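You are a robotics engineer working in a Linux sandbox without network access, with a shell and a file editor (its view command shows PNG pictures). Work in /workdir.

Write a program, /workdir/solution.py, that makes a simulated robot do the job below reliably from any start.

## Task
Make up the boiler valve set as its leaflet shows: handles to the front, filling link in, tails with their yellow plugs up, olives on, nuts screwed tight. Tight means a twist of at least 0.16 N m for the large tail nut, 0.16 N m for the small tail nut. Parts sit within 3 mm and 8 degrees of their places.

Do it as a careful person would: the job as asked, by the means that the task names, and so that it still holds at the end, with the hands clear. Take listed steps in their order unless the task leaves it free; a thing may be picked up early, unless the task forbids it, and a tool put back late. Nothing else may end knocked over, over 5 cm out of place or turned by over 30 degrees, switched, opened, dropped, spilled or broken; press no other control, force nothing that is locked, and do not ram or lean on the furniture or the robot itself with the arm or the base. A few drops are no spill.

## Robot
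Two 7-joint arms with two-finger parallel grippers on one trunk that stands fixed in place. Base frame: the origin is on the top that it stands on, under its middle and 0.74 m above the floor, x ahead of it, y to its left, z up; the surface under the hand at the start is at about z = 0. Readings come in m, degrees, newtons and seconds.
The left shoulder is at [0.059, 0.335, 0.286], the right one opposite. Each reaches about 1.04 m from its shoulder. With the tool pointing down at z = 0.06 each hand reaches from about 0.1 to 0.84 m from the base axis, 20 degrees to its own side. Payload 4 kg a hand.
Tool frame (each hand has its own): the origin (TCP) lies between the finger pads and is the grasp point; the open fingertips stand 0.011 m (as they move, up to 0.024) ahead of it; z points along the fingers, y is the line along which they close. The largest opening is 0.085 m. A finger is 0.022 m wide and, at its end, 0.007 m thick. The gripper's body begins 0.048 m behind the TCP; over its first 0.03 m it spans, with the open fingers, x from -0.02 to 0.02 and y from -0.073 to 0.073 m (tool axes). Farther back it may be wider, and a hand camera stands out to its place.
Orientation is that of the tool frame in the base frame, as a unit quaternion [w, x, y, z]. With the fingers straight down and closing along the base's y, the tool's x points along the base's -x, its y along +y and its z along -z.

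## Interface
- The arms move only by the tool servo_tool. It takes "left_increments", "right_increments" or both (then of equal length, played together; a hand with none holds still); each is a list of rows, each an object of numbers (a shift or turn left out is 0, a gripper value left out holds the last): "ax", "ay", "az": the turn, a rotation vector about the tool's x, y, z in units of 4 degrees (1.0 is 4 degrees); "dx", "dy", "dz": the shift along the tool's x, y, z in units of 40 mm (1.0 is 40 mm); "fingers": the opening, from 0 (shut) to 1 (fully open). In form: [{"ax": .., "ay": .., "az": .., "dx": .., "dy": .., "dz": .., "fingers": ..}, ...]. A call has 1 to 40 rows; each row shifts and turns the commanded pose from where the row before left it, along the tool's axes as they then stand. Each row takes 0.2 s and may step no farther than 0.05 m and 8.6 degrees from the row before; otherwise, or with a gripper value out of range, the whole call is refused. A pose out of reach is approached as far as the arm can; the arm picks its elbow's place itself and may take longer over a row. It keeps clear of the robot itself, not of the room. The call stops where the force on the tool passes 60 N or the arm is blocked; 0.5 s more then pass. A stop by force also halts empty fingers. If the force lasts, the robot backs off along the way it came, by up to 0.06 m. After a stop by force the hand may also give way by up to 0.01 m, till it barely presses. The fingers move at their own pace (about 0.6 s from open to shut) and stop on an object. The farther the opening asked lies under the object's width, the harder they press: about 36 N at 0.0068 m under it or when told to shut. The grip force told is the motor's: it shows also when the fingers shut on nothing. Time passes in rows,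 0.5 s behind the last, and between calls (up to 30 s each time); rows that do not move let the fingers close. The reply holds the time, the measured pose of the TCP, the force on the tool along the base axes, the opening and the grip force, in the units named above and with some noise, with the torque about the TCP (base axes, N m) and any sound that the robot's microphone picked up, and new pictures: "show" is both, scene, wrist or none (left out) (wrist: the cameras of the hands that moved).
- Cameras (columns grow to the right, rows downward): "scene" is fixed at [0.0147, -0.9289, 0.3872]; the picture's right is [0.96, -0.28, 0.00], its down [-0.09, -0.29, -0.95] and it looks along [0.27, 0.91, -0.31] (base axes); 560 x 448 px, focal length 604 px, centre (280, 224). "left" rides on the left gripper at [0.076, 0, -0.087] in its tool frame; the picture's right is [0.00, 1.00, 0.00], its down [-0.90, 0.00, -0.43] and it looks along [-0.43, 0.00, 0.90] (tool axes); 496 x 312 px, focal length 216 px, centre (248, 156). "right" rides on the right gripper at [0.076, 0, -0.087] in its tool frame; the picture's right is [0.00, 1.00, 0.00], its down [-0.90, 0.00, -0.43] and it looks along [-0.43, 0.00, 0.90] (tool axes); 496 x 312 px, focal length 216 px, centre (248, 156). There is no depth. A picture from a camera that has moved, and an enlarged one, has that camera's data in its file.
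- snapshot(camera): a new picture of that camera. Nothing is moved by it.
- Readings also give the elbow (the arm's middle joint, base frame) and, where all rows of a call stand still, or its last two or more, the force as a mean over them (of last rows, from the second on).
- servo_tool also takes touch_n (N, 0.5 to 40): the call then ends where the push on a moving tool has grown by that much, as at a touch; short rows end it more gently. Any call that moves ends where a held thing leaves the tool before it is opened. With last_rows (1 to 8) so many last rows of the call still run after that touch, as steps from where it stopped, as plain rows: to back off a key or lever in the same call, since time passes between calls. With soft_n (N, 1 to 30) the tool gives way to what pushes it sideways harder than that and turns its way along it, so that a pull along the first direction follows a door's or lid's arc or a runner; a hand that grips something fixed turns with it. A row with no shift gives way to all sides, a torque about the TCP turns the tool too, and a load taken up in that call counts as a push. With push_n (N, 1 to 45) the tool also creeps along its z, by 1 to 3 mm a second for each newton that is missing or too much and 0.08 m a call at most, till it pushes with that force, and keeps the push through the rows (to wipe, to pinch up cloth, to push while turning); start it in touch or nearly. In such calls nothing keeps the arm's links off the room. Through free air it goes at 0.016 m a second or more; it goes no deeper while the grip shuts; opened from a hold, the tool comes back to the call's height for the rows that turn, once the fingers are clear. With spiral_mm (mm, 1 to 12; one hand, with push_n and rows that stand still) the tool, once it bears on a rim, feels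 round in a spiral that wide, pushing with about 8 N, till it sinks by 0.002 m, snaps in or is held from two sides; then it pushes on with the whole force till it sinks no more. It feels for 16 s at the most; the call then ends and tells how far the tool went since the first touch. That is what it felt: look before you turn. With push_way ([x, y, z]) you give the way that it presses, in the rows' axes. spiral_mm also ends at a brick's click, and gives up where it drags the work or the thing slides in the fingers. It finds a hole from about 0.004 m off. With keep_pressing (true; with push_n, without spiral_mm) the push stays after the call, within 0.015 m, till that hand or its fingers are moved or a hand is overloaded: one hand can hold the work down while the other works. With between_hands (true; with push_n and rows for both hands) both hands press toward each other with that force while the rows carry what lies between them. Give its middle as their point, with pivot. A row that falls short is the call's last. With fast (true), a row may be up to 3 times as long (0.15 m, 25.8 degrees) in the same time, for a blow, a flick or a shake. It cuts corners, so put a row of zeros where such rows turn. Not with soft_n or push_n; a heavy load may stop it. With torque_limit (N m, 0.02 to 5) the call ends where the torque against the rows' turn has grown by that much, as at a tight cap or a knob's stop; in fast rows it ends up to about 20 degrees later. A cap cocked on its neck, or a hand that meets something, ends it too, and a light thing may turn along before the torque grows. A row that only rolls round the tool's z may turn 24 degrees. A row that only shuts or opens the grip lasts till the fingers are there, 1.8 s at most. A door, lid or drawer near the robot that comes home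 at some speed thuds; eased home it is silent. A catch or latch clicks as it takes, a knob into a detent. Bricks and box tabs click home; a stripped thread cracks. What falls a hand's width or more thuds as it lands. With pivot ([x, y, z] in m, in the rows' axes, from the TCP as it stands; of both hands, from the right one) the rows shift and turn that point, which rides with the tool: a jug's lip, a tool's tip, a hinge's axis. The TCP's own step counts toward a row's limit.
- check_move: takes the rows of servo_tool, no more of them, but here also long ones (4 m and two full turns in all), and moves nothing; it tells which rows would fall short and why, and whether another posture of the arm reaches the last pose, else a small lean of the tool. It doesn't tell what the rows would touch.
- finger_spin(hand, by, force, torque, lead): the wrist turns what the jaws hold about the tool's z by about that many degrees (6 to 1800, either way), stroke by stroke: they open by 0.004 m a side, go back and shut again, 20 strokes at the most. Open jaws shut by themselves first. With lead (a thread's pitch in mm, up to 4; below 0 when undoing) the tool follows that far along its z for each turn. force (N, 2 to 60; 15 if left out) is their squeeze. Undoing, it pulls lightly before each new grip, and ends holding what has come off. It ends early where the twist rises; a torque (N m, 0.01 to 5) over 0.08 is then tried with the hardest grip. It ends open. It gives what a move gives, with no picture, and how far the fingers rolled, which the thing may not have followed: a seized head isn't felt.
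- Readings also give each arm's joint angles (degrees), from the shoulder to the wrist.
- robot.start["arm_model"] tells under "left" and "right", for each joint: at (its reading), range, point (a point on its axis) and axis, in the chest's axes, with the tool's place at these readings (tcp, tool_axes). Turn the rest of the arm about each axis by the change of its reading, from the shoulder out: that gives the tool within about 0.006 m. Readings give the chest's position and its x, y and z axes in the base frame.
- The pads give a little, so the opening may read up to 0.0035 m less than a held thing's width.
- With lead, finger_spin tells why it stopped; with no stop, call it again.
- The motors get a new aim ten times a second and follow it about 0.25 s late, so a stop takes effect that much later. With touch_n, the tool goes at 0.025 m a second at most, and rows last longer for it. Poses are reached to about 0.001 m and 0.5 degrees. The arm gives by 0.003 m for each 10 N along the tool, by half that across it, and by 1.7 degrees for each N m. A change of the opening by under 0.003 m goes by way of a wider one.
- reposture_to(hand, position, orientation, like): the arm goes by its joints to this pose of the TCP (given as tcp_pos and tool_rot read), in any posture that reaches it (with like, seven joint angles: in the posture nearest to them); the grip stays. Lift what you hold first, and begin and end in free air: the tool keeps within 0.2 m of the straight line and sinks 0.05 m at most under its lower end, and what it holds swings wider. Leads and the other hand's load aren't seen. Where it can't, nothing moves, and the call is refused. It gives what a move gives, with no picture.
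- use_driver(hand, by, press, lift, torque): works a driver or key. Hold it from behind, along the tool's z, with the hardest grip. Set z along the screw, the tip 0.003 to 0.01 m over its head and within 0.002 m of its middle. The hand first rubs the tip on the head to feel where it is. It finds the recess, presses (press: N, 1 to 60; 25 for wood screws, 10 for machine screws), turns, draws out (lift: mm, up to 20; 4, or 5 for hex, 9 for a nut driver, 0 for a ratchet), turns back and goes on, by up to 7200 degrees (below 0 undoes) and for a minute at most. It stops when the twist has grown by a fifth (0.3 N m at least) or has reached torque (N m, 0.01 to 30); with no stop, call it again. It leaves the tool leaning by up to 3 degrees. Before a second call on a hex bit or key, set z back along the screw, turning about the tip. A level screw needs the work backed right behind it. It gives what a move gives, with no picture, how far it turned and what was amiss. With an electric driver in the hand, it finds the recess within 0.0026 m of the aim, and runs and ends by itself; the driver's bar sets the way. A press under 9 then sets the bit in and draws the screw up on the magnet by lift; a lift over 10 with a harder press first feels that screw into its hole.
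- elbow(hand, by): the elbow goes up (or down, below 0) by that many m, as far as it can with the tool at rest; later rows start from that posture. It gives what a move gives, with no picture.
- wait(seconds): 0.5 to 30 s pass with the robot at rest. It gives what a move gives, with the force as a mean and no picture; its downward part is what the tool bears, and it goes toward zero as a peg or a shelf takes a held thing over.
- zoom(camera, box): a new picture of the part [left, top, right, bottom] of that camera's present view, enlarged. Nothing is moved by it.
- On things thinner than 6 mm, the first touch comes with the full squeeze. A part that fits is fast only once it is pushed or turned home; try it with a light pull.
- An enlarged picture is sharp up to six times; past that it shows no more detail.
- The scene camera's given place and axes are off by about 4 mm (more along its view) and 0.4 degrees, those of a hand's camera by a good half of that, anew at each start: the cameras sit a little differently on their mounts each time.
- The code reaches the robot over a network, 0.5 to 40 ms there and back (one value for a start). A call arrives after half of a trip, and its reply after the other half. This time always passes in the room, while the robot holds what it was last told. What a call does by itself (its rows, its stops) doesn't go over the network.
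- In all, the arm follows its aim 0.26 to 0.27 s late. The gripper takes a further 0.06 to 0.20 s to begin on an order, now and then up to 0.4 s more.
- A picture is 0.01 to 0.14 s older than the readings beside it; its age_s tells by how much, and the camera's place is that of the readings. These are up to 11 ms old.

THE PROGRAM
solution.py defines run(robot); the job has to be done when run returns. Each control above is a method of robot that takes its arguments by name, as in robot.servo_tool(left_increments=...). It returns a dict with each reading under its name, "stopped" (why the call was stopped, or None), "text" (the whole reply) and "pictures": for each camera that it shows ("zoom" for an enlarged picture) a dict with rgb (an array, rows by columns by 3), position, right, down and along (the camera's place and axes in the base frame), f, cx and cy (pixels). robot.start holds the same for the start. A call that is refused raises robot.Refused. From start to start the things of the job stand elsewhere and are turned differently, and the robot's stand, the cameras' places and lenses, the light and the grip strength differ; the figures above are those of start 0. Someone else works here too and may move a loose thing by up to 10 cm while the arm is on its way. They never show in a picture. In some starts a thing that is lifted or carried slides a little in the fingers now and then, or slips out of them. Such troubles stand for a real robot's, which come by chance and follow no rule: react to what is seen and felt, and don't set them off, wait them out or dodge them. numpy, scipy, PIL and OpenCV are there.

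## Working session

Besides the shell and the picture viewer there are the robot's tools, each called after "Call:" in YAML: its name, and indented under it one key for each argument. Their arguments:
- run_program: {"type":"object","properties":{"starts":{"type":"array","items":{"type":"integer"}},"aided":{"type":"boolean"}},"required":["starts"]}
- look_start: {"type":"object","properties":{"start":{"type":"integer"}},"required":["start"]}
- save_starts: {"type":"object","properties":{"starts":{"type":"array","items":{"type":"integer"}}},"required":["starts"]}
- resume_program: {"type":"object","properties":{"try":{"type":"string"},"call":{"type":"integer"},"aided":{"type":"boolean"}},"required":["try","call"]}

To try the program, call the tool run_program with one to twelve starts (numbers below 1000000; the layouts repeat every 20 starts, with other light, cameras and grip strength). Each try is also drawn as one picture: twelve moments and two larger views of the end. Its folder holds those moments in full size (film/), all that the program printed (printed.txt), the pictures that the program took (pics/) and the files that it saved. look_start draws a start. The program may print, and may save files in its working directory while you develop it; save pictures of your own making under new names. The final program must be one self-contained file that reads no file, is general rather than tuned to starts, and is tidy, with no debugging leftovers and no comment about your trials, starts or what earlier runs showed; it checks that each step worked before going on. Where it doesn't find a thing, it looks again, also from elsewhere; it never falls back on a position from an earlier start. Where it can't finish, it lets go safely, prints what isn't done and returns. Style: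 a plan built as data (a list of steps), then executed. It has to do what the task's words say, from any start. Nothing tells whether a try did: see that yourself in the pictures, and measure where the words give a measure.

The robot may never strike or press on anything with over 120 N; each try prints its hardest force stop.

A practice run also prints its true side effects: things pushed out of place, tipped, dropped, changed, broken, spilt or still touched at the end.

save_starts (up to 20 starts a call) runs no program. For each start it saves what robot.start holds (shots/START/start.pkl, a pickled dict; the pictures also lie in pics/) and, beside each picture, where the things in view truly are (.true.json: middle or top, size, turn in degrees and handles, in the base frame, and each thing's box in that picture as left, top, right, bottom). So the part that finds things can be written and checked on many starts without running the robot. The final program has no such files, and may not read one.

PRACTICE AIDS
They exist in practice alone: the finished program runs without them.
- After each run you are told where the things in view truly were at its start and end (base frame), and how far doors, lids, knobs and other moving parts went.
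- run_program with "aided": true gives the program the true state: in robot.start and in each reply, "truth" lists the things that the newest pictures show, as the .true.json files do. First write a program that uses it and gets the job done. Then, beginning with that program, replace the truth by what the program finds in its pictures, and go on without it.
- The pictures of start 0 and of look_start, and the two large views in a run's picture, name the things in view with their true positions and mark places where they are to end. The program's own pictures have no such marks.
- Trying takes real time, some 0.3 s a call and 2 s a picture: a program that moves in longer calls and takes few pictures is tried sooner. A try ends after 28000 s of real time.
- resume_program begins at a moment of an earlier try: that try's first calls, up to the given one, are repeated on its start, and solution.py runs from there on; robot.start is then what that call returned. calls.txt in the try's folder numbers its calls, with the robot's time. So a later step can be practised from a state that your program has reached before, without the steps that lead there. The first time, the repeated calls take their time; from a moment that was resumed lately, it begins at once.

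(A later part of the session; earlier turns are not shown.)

```bash
cd /workdir && ls && wc -l parts/*.py && cat droptest.py dropplan.py devrun.py
```

```text
__pycache__
ba.py
ba2.py
ba3.py
build.py
cal0.pkl
dbg.sh
dev.py
devrun.py
drop.py
dropplan.py
droptest.py
ds.py
ed.py
exp.py
hist.py
lg.sh
main.py
mont.py
odd.py
odd2.py
parts
pics
rec.py
runs
sh.py
shots
solution.py
start0
t1.py
t10.py
t11.py
t12.py
t13.py
t14.py
t15.py
t16.py
t17.py
t18.py
t19.py
t2.py
t20.py
t21.py
t3.py
t4.py
t5.py
t6.py
t7.py
t8.py
t9.py
tmp
   75 parts/10_core.py
  191 parts/20_view.py
  180 parts/30_arm.py
   79 parts/40_jig.py
  194 parts/50_parts.py
  267 parts/55_strays.py
  665 parts/60_job.py
 1651 total
"""dev: the whole job with deliberate drops, to exercise the recovery"""
from devrun import *
import re
class Enough(Exception): pass
def run(robot):
    n=int(re.search(r'start(\d+)',os.getcwd()).group(1)); rng=np.random.default_rng(n)
    from dropplan import schedule, LIMIT
    plan=schedule(n,rng); drops=bool(plan)
    robot=instrument(robot); t0=time.time()
    sight,carry,dbg=main.Job.sight_target,main.Job.carry_out,main.Job.debug
    def state(part):
        return [(np.round(np.array(t['centre'])*1000).astype(int).tolist(),t['tilt']) for t in robot.truth if t['name']==part_name(part)]
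    def debug(self,tag,arm,part,hold,extra=None):
        dbg(self,tag,arm,part,hold,extra)
        if tag in('strays','rescue'): robot.P('      truth',state(part))
        if robot.n>LIMIT: raise Enough()
    def sight_target(self,arm,step):
        k=[s is step for s in main.PLAN].index(True)
        if k in plan:
            mode=plan.pop(k); p=step.part
            z=arm.aim[0][2]+rng.uniform(0.02,0.11)
            if mode=='odd' and not p.tall: z=arm.aim[0][2]+0.035
            arm.move(at_height(arm.aim[0],z),step=0.02)
            if mode=='odd':
                if p.tall: arm.move(arm.aim[0]+np.r_[rng.normal(size=2)*0.008,0],arm.aim[1]@turn((0,1,0),-rng.uniform(8,25)))
                elif p.family=='link': arm.move(arm.aim[0]+np.r_[0.02,0,0],arm.aim[1]@turn((1,0,0),rng.choice([-28,28])))
                elif p.family=='nut':
                    arm.move(arm.aim[0]+np.r_[0.03,0,0.03]); arm.move(arm.aim[0],down(90,50))
                else: arm.move(arm.aim[0]+np.r_[rng.uniform(-0.0,0.06),rng.uniform(-0.06,0.06),0.02])
            if mode=='off': arm.move(np.r_[arm.aim[0][0]+rng.uniform(0.03,0.06),self.origin[1]+arm.way*rng.uniform(0.15,0.165),z+0.03*p.tall])
            arm.play([(arm.aim[0]+UP*0.02,arm.aim[1])],p.width+0.005,rest=4); arm.move(arm.aim[0]+UP*0.03); arm.fingers(0)
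            robot.P('DROP',k,p.name,mode,round(z,3)); drop[p]=robot.n
            raise Trouble('dropped')
        return sight(self,arm,step)
    notes=[]; drop={}
    def carry_out(self,step,thorough):
        n0=robot.n; ok=carry(self,step,thorough)
        if thorough or not ok or drop.get(step.part,0)>n0: notes.append(f"{''.join(w[0] for w in step.part.name.split())}{step.station}{'T' if thorough else ''}:{'ok' if ok else 'no'}@{n0}+{robot.n-n0}")
        return ok
    main.Job.debug=debug
    if drops:
        main.Job.sight_target=sight_target; main.Job.carry_out=carry_out
        main.Job.tighten=lambda self,arm,part,top,yaw: arm.move(at_height(top,0.205),step=0.02)
        main.print=robot.P
    try: main.run(robot)
    except Exception as e:
        print('EXC',robot.n,repr(e)[:200]); robot.P(traceback.format_exc())
    print(*notes,'calls',robot.n,'real %.0f'%(time.time()-t0),'cpu %.0f'%time.process_time())
LIMIT=1400
def schedule(n,rng):
    if n in (52,53): return {}
    k=n%5; v=[int(x) for x in rng.permutation(4)]; t=[5+x for x in v]; o=[9+int(x) for x in rng.permutation(4)]; u=[13+int(x) for x in rng.permutation(4)]
    return [{v[0]:'odd',v[1]:'plain',o[0]:'odd',u[0]:'odd'},
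            {4:'odd',t[0]:'odd',t[1]:'plain',u[0]:'plain'},
            {o[0]:'off',o[1]:'plain',u[0]:'odd',u[1]:'odd',4:'plain'},
            {v[0]:'off',t[0]:'off',o[0]:'plain',4:'odd'},
            {v[0]:'odd',t[0]:'odd',o[0]:'odd',o[1]:'plain'}][k]
"""dev wrapper: records views, logs truth"""
from exp import *
import main, time, traceback
def part_name(p): return {'valve':lambda:f"{p.name.split()[0]} {p.colour}-handled valve",'tail':lambda:p.name.split()[0]+' plugged copper tail','olive':lambda:p.name.split()[0]+' tail olive','nut':lambda:p.name.split()[0]+' tail nut','link':lambda:'filling link'}[p.family]()
def instrument(robot):
    robot=Rec(robot); out=open('dbg.txt','w'); cnt=[0]
    def P(*a): print(*a,file=out); out.flush()
    robot.P=P
    def nearest(p,at):
        c=[t for t in robot.truth or [] if t['name']==part_name(p)]
        return min(c,key=lambda t:np.linalg.norm(np.array(t['centre'])-at)) if c else None
    def wrapv(name):
        f=getattr(main.Arm,name)
        def g(self,*a,**k):
            v=f(self,*a,**k); cnt[0]+=1; v.truth=robot.truth; v.mount=self.mount; keep(v,f'{robot.n:04d}{self.side[0]}'); return v
        setattr(main.Arm,name,g)
    wrapv('picture'); wrapv('close_up')
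    def debug(self,tag,arm,part,hold,extra=None):
        s=f'#{robot.n} t{arm.shared["reply"]["time_s"]:.0f} {part.name} {tag} w{arm.width*1000:.1f} F{arm.reading("force")} {"" if extra is None else extra}'
        if tag in('gripped','hover') and robot.truth is not None:
            arm.close_up(arm.tcp+arm.axes@np.array([0,0,0.025]),0.05)
        if hold is not None and tag in('gripped','hover','target'):
            top=arm.tcp+arm.axes@hold.place; t=nearest(part,top)
            if t:
                c=np.r_[t['centre'][:2],t['foot_top_z'][1]-0.010*(part.family=='link')]
                if part.family=='valve': c=c+heading(t['yaw']+90)*(0.0045 if 'red' in t['name'] else -0.008)
                s+=f" err{np.round((c-top)*1000,1)} yaw{t['yaw']} tilt{t['tilt']}"
        P(s)
    main.Job.debug=debug
    return robot
def run(robot):
    robot=instrument(robot); t0=time.time()
    try: main.run(robot)
    except Exception as e:
        print('EXC',robot.n,repr(e)[:300]); robot.P(traceback.format_exc())
    print('calls',robot.n,'real %.0f'%(time.time()-t0),'cpu %.0f'%time.process_time())
```

```bash
cd /workdir && cat parts/10_core.py parts/20_view.py parts/30_arm.py
```

```text
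"""Makes up the boiler valve set: valves, filling link, tails, olives and nuts, in the leaflet's order."""
from contextlib import suppress
from copy import copy
from dataclasses import dataclass
from itertools import chain, combinations, groupby, islice, product

import cv2
import numpy as np
from scipy.ndimage import distance_transform_edt, gaussian_filter1d, maximum_filter
from scipy.optimize import least_squares
from scipy.spatial.transform import Rotation

MM = 0.001
UP = np.array([0.0, 0.0, 1.0])


class Trouble(Exception):
    """A step did not come out as it should."""


class Missing(Trouble):
    """A part was looked for everywhere and not found."""


# ---------------------------------------------------------------- geometry

def turn(axis, degrees):
    axis = np.asarray(axis, float)
    return Rotation.from_rotvec(axis / np.linalg.norm(axis) * np.radians(degrees)).as_matrix()


def down(yaw, pitch=0.0):
    """Tool axes with the fingers down and the camera towards `yaw` degrees, pitched about the closing axis."""
    return turn(UP, yaw) @ np.diag([1.0, -1.0, -1.0]) @ turn((0, 1, 0), pitch)


def heading(degrees):
    return np.array([np.cos(np.radians(degrees)), np.sin(np.radians(degrees)), 0.0])


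def bearing(vector):
    return float(np.degrees(np.arctan2(vector[1], vector[0])))


def wrap(degrees, period=360.0):
    return (degrees + period / 2) % period - period / 2


def at_height(point, z):
    return np.array([point[0], point[1], z])


def apart(a, b):
    """Distance seen from above."""
    return float(np.hypot(a[0] - b[0], a[1] - b[1]))


def unit(vectors):
    return vectors / np.maximum(np.linalg.norm(vectors, axis=-1, keepdims=True), 1e-9)


def rotvec(axes):
    return np.degrees(Rotation.from_matrix(axes).as_rotvec())


def from_rotvec(degrees):
    return Rotation.from_rotvec(np.radians(degrees)).as_matrix()


def yaw_and_lean(axes):
    """Splits tool axes into the turn about the vertical and the lean (a rotation vector) that follows it."""
    across = np.cross(-UP, axes[:, 2])
    lean = from_rotvec(across * np.degrees(np.arccos(np.clip(-axes[2, 2], -1, 1))) / max(np.linalg.norm(across), 1e-9))
    yaw = bearing((lean.T @ axes)[:, 0])
    return yaw, rotvec(down(yaw).T @ axes)


# ---------------------------------------------------------------- pictures

CAMERA_PLACE = np.array([0.0757, 0.0, -0.0873])
CAMERA_AXES = turn((0, 1, 0), -25.5) @ np.array([[0.0, -1.0, 0.0], [1.0, 0.0, 0.0], [0.0, 0.0, 1.0]])


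class View:
    """A hand camera's picture with its pose; `mount` corrects the camera's seat (shift and turn)."""

    def __init__(self, picture, tcp, width, mount):
        told = np.stack([picture["right"], picture["down"], picture["along"]], axis=1)
        self.tool = Rotation.from_matrix(told).as_matrix() @ CAMERA_AXES.T
        self.tcp, self.width = np.array(tcp), width
        self.rgb = np.asarray(picture["rgb"], np.float32)
        self.f, self.centre = picture["f"], np.array([picture["cx"], picture["cy"]])
        self.seat(mount)

    def seat(self, mount):
        self.eye = self.tcp + self.tool @ (CAMERA_PLACE + mount[:3])
        self.axes = self.tool @ from_rotvec(mount[3:]) @ CAMERA_AXES

    def project(self, points):
        local = (np.asarray(points) - self.eye) @ self.axes
        return self.centre + self.f * local[..., :2] / np.maximum(local[..., 2:], 1e-4)

    def rays(self, pixels):
        flat = (np.asarray(pixels, float) - self.centre) / self.f
        return np.concatenate([flat, np.ones(flat.shape[:-1] + (1,))], axis=-1) @ self.axes.T

    def on_level(self, pixels, z):
        rays = self.rays(pixels)
        return self.eye + rays * (z - self.eye[2]) / rays[..., 2:]

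    def inside(self, pixels, margin=1.0):
        rows, columns = self.rgb.shape[:2]
        return np.all((pixels > margin) & (pixels < np.array([columns, rows]) - margin), axis=-1)

    def crop(self, point, radius, grain):
        """The part of the picture around the point, shrunk till a pixel spans `grain` there."""
        span = np.linalg.norm(point - self.eye) / self.f
        scale, middle = min(1.0, span / grain), self.project(point)
        size = np.array(self.rgb.shape[1::-1])
        left, top = np.clip(middle - 1.3 * radius / span, 0, size - 16).astype(int)
        right, bottom = np.clip(middle + 1.3 * radius / span, (left + 16, top + 16), size).astype(int)
        part = copy(self)
        part.rgb = cv2.resize(self.rgb[top:bottom, left:right], None, fx=scale, fy=scale, interpolation=cv2.INTER_AREA)
        part.f, part.centre = self.f * scale, (self.centre - (left, top)) * scale
        return part

    def sample(self, points, image=None):
        """Colours at the given points in space."""
        pixels = (self.project(points) - 0.5).astype(np.float32)
        grid = pixels.reshape(-1, pixels.shape[-2], 2)
        image = self.rgb if image is None else image
        values = cv2.remap(image, grid[..., 0], grid[..., 1], cv2.INTER_CUBIC, borderMode=cv2.BORDER_REPLICATE)
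        return values.reshape(pixels.shape[:-1] + image.shape[2:])


class Plan:
    """A view redrawn as seen from straight above, true to scale at one height."""

    def __init__(self, view, middle, half, step):
        xs, ys = (np.arange(-h, h + step / 2, step) for h in np.broadcast_to(half, 2))
        self.step = step
        self.points = np.asarray(middle) + np.stack(np.meshgrid(xs, ys, [0.0], indexing="ij"), axis=-1)[:, :, 0]
        self.rgb = np.clip(view.sample(self.points), 0, 255)
        self.seen = view.inside(view.project(self.points))
        self.edges = edge_field(self.rgb, 1.0) * self.seen[..., None]

    def follows(self, outline, yaw=0.0):
        """For each place, how well the outline would follow edges if it stood there."""
        points, ways = (rows @ turn(UP, yaw).T for rows in (outline.points / self.step, outline.ways))
        reach = int(np.abs(points[:, :2]).max()) + 3
        along, across = (np.exp(-(np.arange(-reach, reach + 1) - points[:, [k]]) ** 2) for k in (0, 1))
        twice = 2 * np.arctan2(ways[:, [1]], -ways[:, [0]])
        kernels = ((along * wave(twice)).T @ across / (np.pi * len(points)) for wave in (np.cos, np.sin))
        return sum(cv2.filter2D(self.edges[..., k], -1, kernel.astype(np.float32), borderType=cv2.BORDER_CONSTANT)
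                   for k, kernel in enumerate(kernels))

    def peaks(self, score, least, spacing):
        """Local bests of a score map, best first, as (place, score)."""
        best = (score == maximum_filter(score, 2 * int(spacing / self.step) + 1)) & (score > least)
        return sorted(zip(self.points[best], score[best].tolist()), key=lambda found: -found[1])


def edge_field(rgb, blur):
    """Edge direction (as twice its angle), with a strength that levels off so that glints do not rule."""
    smooth = cv2.GaussianBlur(np.sqrt(np.maximum(rgb, 0) + 8), (0, 0), blur)
    du, dv = (cv2.Scharr(smooth, cv2.CV_32F, *order) * blur / 32 for order in ((1, 0), (0, 1)))
    strength = (du * du + dv * dv).sum(-1)
    twice = np.stack([(du * du - dv * dv).sum(-1), 2 * (du * dv).sum(-1)], axis=-1)
    return (twice / (np.sqrt(strength + 0.01) * (np.sqrt(strength) + 0.5))[..., None]).astype(np.float32)


class Outline:
    """Points on a part's edges with the edges' directions, in the part's own frame."""

    def __init__(self, points, ways):
        self.points, self.ways = np.asarray(points, float), np.asarray(ways, float)

    def only(self, keep):
        return Outline(self.points[keep], self.ways[keep])

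    def moved(self, shift, axes=np.eye(3)):
        return Outline(np.asarray(shift) + self.points @ axes.T, self.ways @ axes.T)


def joined(outlines):
    outlines = list(outlines)
    return Outline(np.vstack([each.points for each in outlines]), np.vstack([each.ways for each in outlines]))


def circle(radius, count=60):
    angles = np.linspace(0, 2 * np.pi, count, endpoint=False)
    cos, sin = np.cos(angles), np.sin(angles)
    return Outline(radius * np.c_[cos, sin, 0 * cos], np.c_[-sin, cos, 0 * cos])


def rings(*radii):
    return joined(circle(radius * MM) for radius in radii)


def stroke(start, end, count=12):
    start, end = np.asarray(start, float), np.asarray(end, float)
    way = (end - start) / np.linalg.norm(end - start)
    return Outline(np.linspace(start, end, count), np.tile(way, (count, 1)))


def agreement(view, edges, points, ways):
    """How well the picture's edges run along the given ones, point by point."""
    pixels = view.project(points)
    du, dv = np.moveaxis(view.project(points + ways * 0.2 * MM) - pixels, -1, 0)
    grid = (pixels - 0.5).astype(np.float32).reshape(-1, pixels.shape[-2], 2)
    found = cv2.remap(edges, grid[..., 0], grid[..., 1], cv2.INTER_LINEAR).reshape(pixels.shape)
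    return (found[..., 0] * (dv * dv - du * du) - found[..., 1] * 2 * du * dv) / (du * du + dv * dv + 1e-12)


def match(views, outline, pose_of, spans, finest=0.03):
    """Fits an outline to the views, from coarse to fine.

    pose_of turns rows of parameters, scaled so that 1 moves the outline by about a millimetre, into
    places and axes. The search covers +-spans. Gives the best parameters and their score (0 to 1).
    """
    spans = np.asarray(spans, float)
    best = np.zeros((1, len(spans)))
    pixel = np.linalg.norm(pose_of(best)[0][0] - views[0].eye) / views[0].f / MM
    step = max(0.3, (np.prod(2 * spans) / 6000) ** (1 / len(spans)))
    offsets = [np.arange(-np.ceil(span / step), np.ceil(span / step) + 1) for span in spans]
    blur = None
    while True:
        if blur != (blur := max(1.0, 0.6 * step / pixel)):
            fields = [edge_field(view.rgb, blur) for view in views]
        grid = np.stack(np.meshgrid(*offsets), axis=-1).reshape(-1, len(spans))
        trials = (best[:, None] + grid * step).reshape(-1, len(spans))
        places, axes = pose_of(trials)
        axes = np.swapaxes(axes, -1, -2)
        points, ways = np.broadcast_arrays(places[:, None] + outline.points @ axes, outline.ways @ axes)
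        scores = np.mean([agreement(view, edges, points, ways).mean(-1) for view, edges in zip(views, fields)], axis=0)
        order = np.argsort(-scores)
        if step < finest:
            return trials[order[0]], float(scores[order[0]])
        best = trials[order[:1]]
        for trial in trials[order[:300]]:
            if len(best) < (5 if step > 0.2 else 1) and np.abs(best - trial).max(1).min() > 2.5 * step:
                best = np.r_[best, [trial]]
        step, offsets = step / 2, [np.arange(-2, 3)] * len(spans)


def match_level(views, outline, place, reach, yaw=0.0, swing=0.0):
    """Place and yaw of an upright part of known height, searched within `reach` and `swing`, and how sure that is."""
    scale = np.degrees(MM / np.abs(outline.points[:, :2]).max())

    def pose_of(rows):
        yaws = yaw + scale * rows[:, 2:].sum(1, keepdims=True)
        return place + np.c_[rows[:, :2], np.zeros(len(rows))] * MM, from_rotvec(yaws * UP)

    best, score = match(views, outline, pose_of, [reach / MM] * 2 + [swing / scale] * (swing > 0))
    return place + np.r_[best[:2], 0] * MM, yaw + scale * best[2:].sum(), score


HUES = {"red": (0, 12, 0.28), "blue": (222, 20, 0.3), "green": (150, 25, 0.5), "yellow": (43, 16, 0.62),
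        "brass": (38, 32, 0.22), "wood": (33, 17, 0.25)}


def coloured(rgb, colour):
    """Which pixels have this colour."""
    middle, spread, least = HUES[colour]
    hue, saturation, value = np.moveaxis(cv2.cvtColor(np.clip(rgb, 0, 255).astype(np.float32), cv2.COLOR_RGB2HSV), -1, 0)
    return (np.abs(wrap(hue - middle)) < spread) & (saturation > least) & (value > 35)


# ---------------------------------------------------------------- arms

FULL_OPENING = 0.085
FINGER_WIDTH = 0.022
WRIST_BACK = 0.325
CROSSING = 0.26
FINGER_BALLS = np.array([(0, 5, 13, 9), (0, 10, -8, 12), (0, 18, -29, 16)]) * MM
BODY_BALLS = np.array([(0, 42, -50, 20), (0, 50, -77, 23), (0, 0, -65, 22), (76, 0, -87, 26), (0, 0, -115, 42),
                       (0, 0, -170, 48), (0, 0, -240, 50), (0, 0, -325, 62), (0, 0, -400, 62)]) * MM


def fingertip(width):
    """How far the fingertips stand ahead of the TCP at this opening."""
    return 0.024 - 0.0569 + np.sqrt(0.0572 ** 2 - (width / 2 - 0.0058) ** 2)


def hand_balls(width):
    """Balls (middle and radius, in the tool's frame) that fill the hand and the wrist at this opening."""
    half = np.vstack([FINGER_BALLS + (0, width / 2, 0, 0), BODY_BALLS])
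    return np.vstack([half, half * (1, -1, 1, 1)])


class Arm:
    def __init__(self, robot, side, shared):
        self.robot, self.side, self.shared = robot, side, shared
        self.mount = np.zeros(6)
        model = robot.start["arm_model"][side]
        self.way = 1 if side == "left" else -1
        self.shoulder = np.array(model["point"][1]) + np.array(robot.start["chest position"])
        self.aim = self.pose()

    def reading(self, name):
        return self.shared["reply"][f"{self.side}_{name}"]

    def pose(self):
        w, x, y, z = self.reading("tool_rot")
        return np.array(self.reading("tcp_pos")), Rotation.from_quat([x, y, z, w]).as_matrix()

    @property
    def tcp(self):
        return self.pose()[0]

    @property
    def axes(self):
        return self.pose()[1]

    @property
    def width(self):
        return self.reading("width")

    def call(self, name, **arguments):
        try:
            return getattr(self.robot, name)(**arguments)
        except self.robot.Refused as refusal:
            raise Trouble(f"the {self.side} arm refused a move: {refusal}") from refusal

    def act(self, name, **arguments):
        self.shared["reply"] = self.call(name, **arguments)
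        return self.shared["reply"]

    def play(self, poses, width=None, rest=0, **options):
        """Runs through the poses, one row each. Tells whether a limit given in the options ended the move."""
        poses = list(poses)
        poses += [poses[-1] if poses else self.aim] * rest
        for first in range(0, len(poses), 40):
            rows, (place, axes) = [], self.aim
            for next_place, next_axes in poses[first:first + 40]:
                values = np.r_[axes.T @ (next_place - place) / 0.04, rotvec(axes.T @ next_axes) / 4]
                rows.append(dict(zip(("dx", "dy", "dz", "ax", "ay", "az"), map(float, values))))
                if width is not None:
                    rows[-1]["fingers"] = float(np.clip(width / FULL_OPENING, 0, 1))
                place, axes = next_place, next_axes
            reply = self.act("servo_tool", **{f"{self.side}_increments": rows}, **options)
            self.aim = (place, axes)
            if reply["stopped"] or np.linalg.norm(self.tcp - place) > 0.02:
                self.aim = self.pose()
                if reply["stopped"] and {"touch_n", "torque_limit"} & set(options):
                    return reply["stopped"]
                raise Trouble(f"the {self.side} arm did not get through: {reply['stopped'] or 'out of reach'}")
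        return None

    def outward(self, place):
        return bearing(place - self.shoulder)

    def line(self, place, axes=None, step=0.04, swing=7.5, start=None):
        """Poses along a straight line from the present aim; the hand turns the way round that its wrist allows."""
        start = start or self.aim
        ends = []
        for end_place, end_axes in (start, (place, start[1] if axes is None else axes)):
            yaw, lean = yaw_and_lean(end_axes)
            ends.append(np.r_[end_place, self.outward(end_place) + wrap(yaw - self.outward(end_place)), lean])
        way = ends[1] - ends[0]
        count = max(1, int(np.ceil(max(np.linalg.norm(way[:3]) / step, np.linalg.norm(way[3:]) / swing))))
        stages = (ends[0] + way * k / count for k in range(1, count + 1))
        return [(stage[:3], down(stage[3]) @ from_rotvec(stage[4:])) for stage in stages]

    @property
    def yaw(self):
        outward = self.outward(self.tcp)
        return outward + wrap(yaw_and_lean(self.axes)[0] - outward)

    def rolling(self, yaw, step=20):
        """Poses that roll the upright hand from its present aim to this yaw."""
        start = self.yaw + wrap(yaw_and_lean(self.aim[1])[0] - self.yaw)
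        stages = np.linspace(start, yaw, 1 + max(1, int(np.ceil(abs(yaw - start) / step))))
        return [(self.aim[0], down(stage)) for stage in stages[1:]]

    def travel(self, place, axes, height, width=None):
        """Goes up to the height, across, and down to the place."""
        poses = [self.aim]
        if self.aim[0][2] < height - 2 * MM:
            poses += self.line(at_height(self.aim[0], height), step=0.02)
        poses += self.line(at_height(place, max(height, place[2])), axes, start=poses[-1])
        poses += self.line(place, step=0.025, start=poses[-1])
        return self.play(poses[1:], width)

    def cross(self, place, axes, width):
        """Takes the empty hand high over to the place by the joints, which also brings the elbow back on top."""
        if apart(self.aim[0], place) > 0.15 or abs(self.reading("joint angles")[2]) > 40:
            self.move(at_height(self.aim[0], max(self.aim[0][2], CROSSING)), step=0.03)
            outward, yaw = self.outward(place), yaw_and_lean(axes)[0]
            x, y, z, w = Rotation.from_matrix(axes).as_quat().tolist()
            with suppress(Trouble):
                self.act("reposture_to", hand=self.side, position=at_height(place, max(place[2], CROSSING)).tolist(),
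                         orientation=[w, x, y, z],
                         like=[-self.way * outward, 10, 0, 110, 0, 60, -self.way * wrap(yaw - outward)])
                self.aim = self.pose()
        return self.travel(place, axes, min(CROSSING, max(self.aim[0][2], place[2])), width)

    def lookout(self, x, y):
        """A place high over the table, as near to this one as the arm goes with ease."""
        out = np.array([np.clip(x, 0.16, 0.5), y, 0.29]) - self.shoulder
        return self.shoulder + out * min(1.0, 0.57 / np.linalg.norm(out))

    def reaches(self, point, yaw, pitch):
        """Whether the wrist would be neither too near the shoulder nor too far, nor turned too far round."""
        wrist = point - down(yaw, pitch)[:, 2] * WRIST_BACK
        return 0.268 < np.linalg.norm(wrist - self.shoulder) < 0.68 and abs(wrap(yaw - self.outward(point))) < 166

    def least_pitch(self, point, yaw, most):
        """The least pitch that lets the hand reach the point, or None."""
        return next((pitch for pitch in sorted(range(-most, most + 1, 2), key=abs) if self.reaches(point, yaw, pitch)), None)

    def move(self, place, axes=None, width=None, step=0.04, rest=0, **options):
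        return self.play(self.line(np.asarray(place, float), axes, step), width, rest, **options)

    def fingers(self, width):
        self.play([self.aim], width)
        return self.width

    def picture(self):
        self.play([], rest=1, show="wrist")
        return View(self.shared["reply"]["pictures"][self.side], self.tcp, self.width, self.mount)

    def close_up(self, point, radius):
        """An enlarged picture of a ball of this radius about the point."""
        self.play([], rest=1)
        lens = self.robot.start["pictures"][self.side]
        rows, columns = lens["rgb"].shape[:2]
        place, axes = self.pose()
        local = (axes.T @ (point - place) - CAMERA_PLACE - self.mount[:3]) @ CAMERA_AXES
        pixel = np.array([lens["cx"], lens["cy"]]) + lens["f"] * local[:2] / local[2]
        high = np.clip(lens["f"] * radius * np.linalg.norm(local) / local[2] ** 2, rows / 12, rows / 2)
        half = np.array([high * columns / rows, high])
        pixel = np.clip(pixel, half, np.array([columns, rows]) - half)
        box = [int(round(v)) for v in np.r_[pixel - half, pixel + half]]
        reply = self.call("zoom", camera=self.side, box=box)
        return View(reply["pictures"]["zoom"], place, self.width, self.mount)

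    def settle(self, place, axes, within=0.3 * MM, tries=6):
        """Goes to the pose and trims the aim until the hand really stands there, as seen from above."""
        self.move(place, axes, rest=1)
        for _ in range(tries):
            tcp, held = self.pose()
            lean = rotvec(axes @ held.T)
            if apart(place, tcp) < within and np.linalg.norm(lean) < 0.35:
                break
            self.play([(self.aim[0] + 0.6 * (place - tcp), from_rotvec(0.6 * lean) @ self.aim[1])])
```

```bash
cd /workdir && cat parts/40_jig.py parts/50_parts.py
```

```text
# ---------------------------------------------------------------- the jig

JIG_TOP = 0.050
HOLE_PITCH = 0.066
HOLE_RADII = (0.0146, 0.0126, 0.0126, 0.0146)


@dataclass
class Jig:
    """`yaw` points from the jig's front to its back; its holes count from the left."""
    middle: np.ndarray
    yaw: float

    def hole(self, number):
        return self.middle + heading(self.yaw + 90) * (1.5 - number) * HOLE_PITCH


def spot_jig(view, tops):
    """The jig by the row of round tops that its four places show (height and outline of each), or None."""
    maps = []
    for height, outline in tops:
        plan = Plan(view, at_height(view.eye, height), (0.25, 0.3), MM)
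        maps.append(np.sqrt(np.maximum(plan.follows(outline), 0)))
    best, found = 0.0, None
    for yaw in np.arange(-45, 45, 0.5):
        total = 0
        for number, scores in enumerate(maps):
            dx, dy = Jig(np.zeros(3), yaw).hole(number)[:2] / plan.step
            total = total + cv2.warpAffine(scores, np.array([[1, 0, -dy], [0, 1, -dx]]), scores.shape[::-1])
        if total.max() > best:
            best, found = total.max(), Jig(at_height(plan.points.reshape(-1, 3)[total.argmax()], JIG_TOP), yaw)
    return found if best > 2.2 else None


def hole_middle(view, place, radius):
    """The pixel at the middle of one of the jig's holes, from its dark-to-light rim; None if it is hidden."""
    spokes = circle(1.0, count=72).points
    grey, pixel = view.rgb.mean(-1), np.linalg.norm(place - view.eye) / view.f
    fit = np.r_[place[:2], radius]
    for span in (8 * MM, 3 * MM, 2 * MM):
        steps = np.linspace(-span, span, 81)
        points = at_height(fit, JIG_TOP) + spokes[:, None] * (fit[2] + steps)[:, None]
        rise = gaussian_filter1d(view.sample(points, grey), 0.25 * MM / (steps[1] - steps[0]), axis=1, order=1)
        usable = view.inside(view.project(points)).all(1) & (rise.max(1) > 0.3 * np.median(rise.max(1)))
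        if usable.sum() < 60:
            return None
        rim = points[np.arange(len(points)), rise.argmax(1)][usable, :2]
        result = least_squares(lambda v: (np.linalg.norm(rim - v[:2], axis=1) - v[2]) / MM, fit,
                               loss="cauchy", f_scale=0.2, x_scale=MM)
        fit = result.x
    if np.mean(np.abs(result.fun) * MM < 0.55 * pixel) < 0.8 or abs(fit[2] - radius) > 1.5 * pixel:
        return None
    return view.project(at_height(fit, JIG_TOP))


def calibrate(views, jig):
    """Finds the camera's seat on the hand and the jig's place together, from views of the jig from all sides."""
    def jig_of(values):
        return Jig(np.r_[values[6:8], JIG_TOP], values[8])

    def misfit(values):
        for view in views:
            view.seat(values[:6])
        errors = [(view.project(jig_of(values).hole(number)) - pixel) / 0.15 for view, number, pixel in sightings]
        return np.r_[np.ravel(errors), values[:3] / (3 * MM), values[3:6] / 0.5]

    values = np.r_[np.zeros(6), jig.middle[:2], jig.yaw]
    for _ in range(2):
        sightings = [(view, number, hole_middle(view, jig_of(values).hole(number), radius))
                     for view in views for number, radius in enumerate(HOLE_RADII)]
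        sightings = [sighting for sighting in sightings if sighting[2] is not None]
        if len(sightings) < 2 * len(views):
            raise Trouble("the jig's holes cannot be made out")
        result = least_squares(misfit, values, loss="soft_l1", x_scale=[MM] * 3 + [0.3] * 3 + [MM, MM, 0.3])
        values = result.x
        misfit(values)
    return values[:6], jig_of(values)


# ---------------------------------------------------------------- the parts

@dataclass(frozen=True)
class Part:
    """Heights and lengths count from the middle of the part's top (of the link: the middle of its body).

    waiting, fitted: the top's height on the board and in the set. width, cover: where the fingers hold it and how
    far down. grips: the same (as cover, width) for a long part that has fallen. The rest is how it looks, in mm:
    radii of its rims, round lengths (from, to, radius), steps (depth, radius), a coloured band (depth, radius).
    """
    name: str
    family: str
    rim: tuple
    rough: tuple
    waiting: float
    fitted: float
    length: float
    width: float
    cover: float
    profile: tuple = ()
    steps: tuple = ()
    band: tuple = ()
    colour: str = ""
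    handle: tuple = ()
    foot_rim: tuple = ()
    grips: tuple = ()

    @property
    def tall(self):
        return self.family in ("valve", "tail")


def valve(size, colour):
    rim, width, handle, band, (thread, body, flange, clip, sleeve) = {
        "large": ((12.0, 12.95), 0.026, (-0.0237, 0.0203, -0.0265), "blue", (13.2, 13.2, 17.5, 13.5, 11.0)),
        "small": ((8.5, 9.5), 0.0232, (-0.0223, 0.019, -0.0287), "green", (10.3, 11.4, 15.5, 11.3, 9.0))}[size]
    profile = (0, 14, thread), (18, 42, body), (58, 65, clip), (66, 87, sleeve)
    steps = (46.5, flange), (53.3, flange), (65, clip), (87, sleeve)
    grips = (0.022, width), (0.061, 2 * flange * MM), (0.088, 2 * sleeve * MM)
    return Part(f"{size} {colour} valve", "valve", rim, rim, 0.092, 0.1033, 0.087, width, 0.041,
                profile, steps, (band, 62, clip), colour, handle, grips=grips)


def tail(size):
    rim, rough, width = {"large": ((7.95, 9.2), (9.2, 11.0), 0.0218), "small": ((4.45, 5.7), (5.7, 7.5), 0.0148)}[size]
    return Part(f"{size} tail", "tail", rim, rough, 0.097, 0.181, 0.092, width, 0.036,
                ((4, 92, rough[1]),), ((4, rough[1]), (92, rough[1])), ("yellow", 1.5, rim[1] + 1),
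                grips=tuple((depth, width) for depth in (0.036, 0.057, 0.078)))


def olive(size):
    rim, rough, width = {"large": ((11.2, 11.95), (8.8, 12.2), 0.0245), "small": ((7.7, 8.45), (5.4, 8.7), 0.0176)}[size]
    return Part(f"{size} olive", "olive", rim, rough, 0.032, 0.1103, 0.007, width, 0.008,
                ((0, 7, rough[1]),), ((7, rim[1]),), ("brass", 3.5, rough[1]))


def nut(size):
    rim, foot_rim, width = {"large": ((11.55, 14.35), (13.3, 15.65), 0.032), "small": ((8.1, 10.4), (10.1, 11.55), 0.0237)}[size]
    return Part(f"{size} nut", "nut", rim, rim, 0.0355, 0.1205, 0.0185, width, 0.016,
                ((-0.5, 3.5, rim[1] + 0.4),), band=("brass", 9, foot_rim[1]), foot_rim=foot_rim)


LINK = Part("filling link", "link", (), (), 0.042, 0.105, 0.036, 0.0194, 0.021)
COLLARS_DEPTH, COLLARS_WIDTH = 0.021, 0.081
PORT_RIM, PORT_TOP, PORT_BEHIND = (7.05, 8.4), 0.080, 0.0334
NUT_SHOULDER = 0.0035
SUPPORTS = (0.0, 0.008, 0.017)


def upright_heights(part):
    """Where the part's top is when it stands in its place on the board, on the table, the jig's foot or the board."""
    return [part.waiting, *(support + part.length for support in SUPPORTS)]


def hexagon(across_flats):
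    """With corners along x."""
    corners = [heading(60 * k) * across_flats / np.sqrt(3) for k in range(7)]
    return joined(stroke(0.9 * a + 0.1 * b, 0.1 * a + 0.9 * b) for a, b in zip(corners, corners[1:]))


def link_outline(flat=False):
    """Body, band, pipe and collars from above, with the length along y; `flat` leaves out what depends on the slant."""
    corners = np.array([(9.7, 0, 0), (4.8, 0, 8.4), (-4.8, 0, 8.4), (-9.7, 0, 0)]) * MM
    band = circle(9.8 * MM, 32).moved((0, 0, 0), turn((1, 0, 0), 90))
    collar = circle(7.5 * MM, 32)
    pieces = []
    for way in (heading(90), heading(-90)):
        pieces += [stroke(corner + 5 * MM * way, corner + 15 * MM * way, 8) for corner in corners[::3 if flat else 1]]
        pieces += [stroke(a + 16 * MM * way, b + 16 * MM * way, 5) for a, b in zip(corners, corners[1:])]
        pieces += [stroke((x, 0, 0) + 18 * MM * way, (x, 0, 0) + 30 * MM * way) for x in (-5 * MM, 5 * MM)]
        pieces.append(band.only(band.points[:, 2] > MM).moved(4 * MM * way))
        if not flat:
            pieces.append(collar.only(np.abs(collar.points[:, 0]) > 5.5 * MM).moved(33 * MM * way - 17 * MM * UP))
    return joined(pieces)


def outline_of(part):
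    return link_outline() if part.family == "link" else rings(*part.rim)


@dataclass
class Sighting:
    """A part's top and axes, however it lies, and how well the pictures bear that out."""
    top: np.ndarray
    axes: np.ndarray
    score: float

    @property
    def yaw(self):
        return bearing(self.axes[:, 0])

    @property
    def tilt(self):
        return float(np.degrees(np.arccos(np.clip(self.axes[2, 2], -1, 1))))


def traces(outline, yaws, views, middle, half):
    """Where this level outline shows at the middle's height, likeliest first; two views must agree."""
    plans = [Plan(view, middle, half, 0.8 * MM) for view in views]
    scores = np.array([np.sort([plan.follows(outline, yaw) for plan in plans], axis=0)[-2] for yaw in yaws])
    for place, score in plans[0].peaks(scores.max(0), 0.2, 0.008):
        row, column = np.round((place - plans[0].points[0, 0])[:2] / plans[0].step).astype(int)
        yield Sighting(place, turn(UP, yaws[scores[:, row, column].argmax()]), score)


def candidates(part, views, middle, half):
    """Where the part may be standing with its top at the middle's height, likeliest first."""
    outline, yaws = (link_outline(flat=True), range(-90, 90, 6)) if part.family == "link" else (rings(*part.rough), [0])
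    return [found for found in islice(traces(outline, yaws, views, middle, half), 8)
            if not part.colour or any(handle_yaw(view, found.top, part) is not None for view in views)]


def handle_yaw(view, top, part):
    """The bearing from an upright valve's handle to its axis, or None where no handle of its colour shows."""
    out, half, below = part.handle
    bar = joined(stroke((x, 2 * MM - half, below), (x, half - 2 * MM, below), 18) for x in out + np.array([-2, 0, 2]) * MM)
    yaws = np.arange(-180, 180, 2)
    points = top + bar.points @ np.swapaxes(from_rotvec(yaws[:, None] * UP), 1, 2)
    share = gaussian_filter1d(coloured(view.sample(points), part.colour).mean(1), 1.5, mode="wrap")
    return float(yaws[share.argmax()]) if share.max() > 0.3 else None


def exact_handle_yaw(view, top, part, yaw):
    out, half, below = part.handle
    sides = joined(stroke((x, 6 * MM * way, 0), (x, 17 * MM * way, 0)) for x in (-4 * MM, 4 * MM) for way in (-1, 1))
    ends = joined(stroke((-2 * MM, y, 0), (2 * MM, y, 0), 5) for y in (-half, half))
    return match_level([view], joined([sides, ends]), top + below * UP + out * heading(yaw), 3 * MM, yaw, 10)[1]


def hex_yaw(view, top, across_flats):
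    """The bearing of a corner of the hexagon under this top, or None if the thing is round."""
    outline, edges, yaws = hexagon(across_flats), edge_field(view.rgb, 1.5), np.arange(0, 60, 0.5)
    axes = np.swapaxes(from_rotvec(yaws[:, None] * UP), 1, 2)
    scores = agreement(view, edges, top - NUT_SHOULDER * UP + outline.points @ axes, outline.ways @ axes).mean(1)
    scores = gaussian_filter1d(scores, 3, mode="wrap")
    return float(yaws[scores.argmax()]) if scores.max() > 0.3 and np.ptp(scores) > 0.2 else None


def could_rest(part, views, top, axes):
    """Whether the colours suit an olive or a nut in this pose: the boards are wood, and their bare pegs are dark."""
    ring = circle(1.0, 36).points[None]
    floor = top[2] - part.length * max(axes[2, 2], 0) - part.width / 2 * np.hypot(*axes[:2, 2])
    around = np.vstack([view.sample(at_height(top, min(floor, SUPPORTS[-1])) + ring * (part.width / 2 + 0.008)) for view in views])
    wood = coloured(around, "wood").mean()
    if floor < SUPPORTS[-1] - 0.004:
        return wood < 0.7
    wall = np.vstack([view.sample(top + (ring * np.mean(part.rim) * MM - UP * part.length / 2) @ axes.T) for view in views])
    return wood > 0.25 and np.percentile(wall[..., 0] - wall[..., 2], 80) > 0.35 * np.median(around.mean(-1))


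def recognise(view, part, place, yaw, reach):
    """Place and yaw of the part if it stands upright within reach of this place, else None."""
    if part.family == "link":
        place, yaw, score = match_level([view], link_outline(), place, reach, yaw, 10)
        return (place, yaw) if score > 0.36 else None
    place, _, score = match_level([view], outline_of(part), place, reach)
    if score < 0.45:
        return None
    if part.family == "valve":
        yaw = handle_yaw(view, place, part)
        yaw = None if yaw is None else exact_handle_yaw(view, place, part, yaw)
    elif part.family == "tail":
        yaw = yaw if coloured(view.sample(place + rings(1, 2, 3).points[None]), "yellow").mean() > 0.5 else None
    elif part.family == "nut":
        upside_down = match_level([view], rings(*part.foot_rim), place, 3 * MM)[2] > score
        yaw = None if upside_down else hex_yaw(view, place, part.width)
    elif part.family == "olive":
        others = (nut(size) for size in ("large", "small"))
        if not could_rest(part, [view], place, np.eye(3)) or any(
                recognise(view, other, view.on_level(view.project(place), other.waiting), 0, 0.005) for other in others):
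            yaw = None
    return None if yaw is None else (place, yaw)
```

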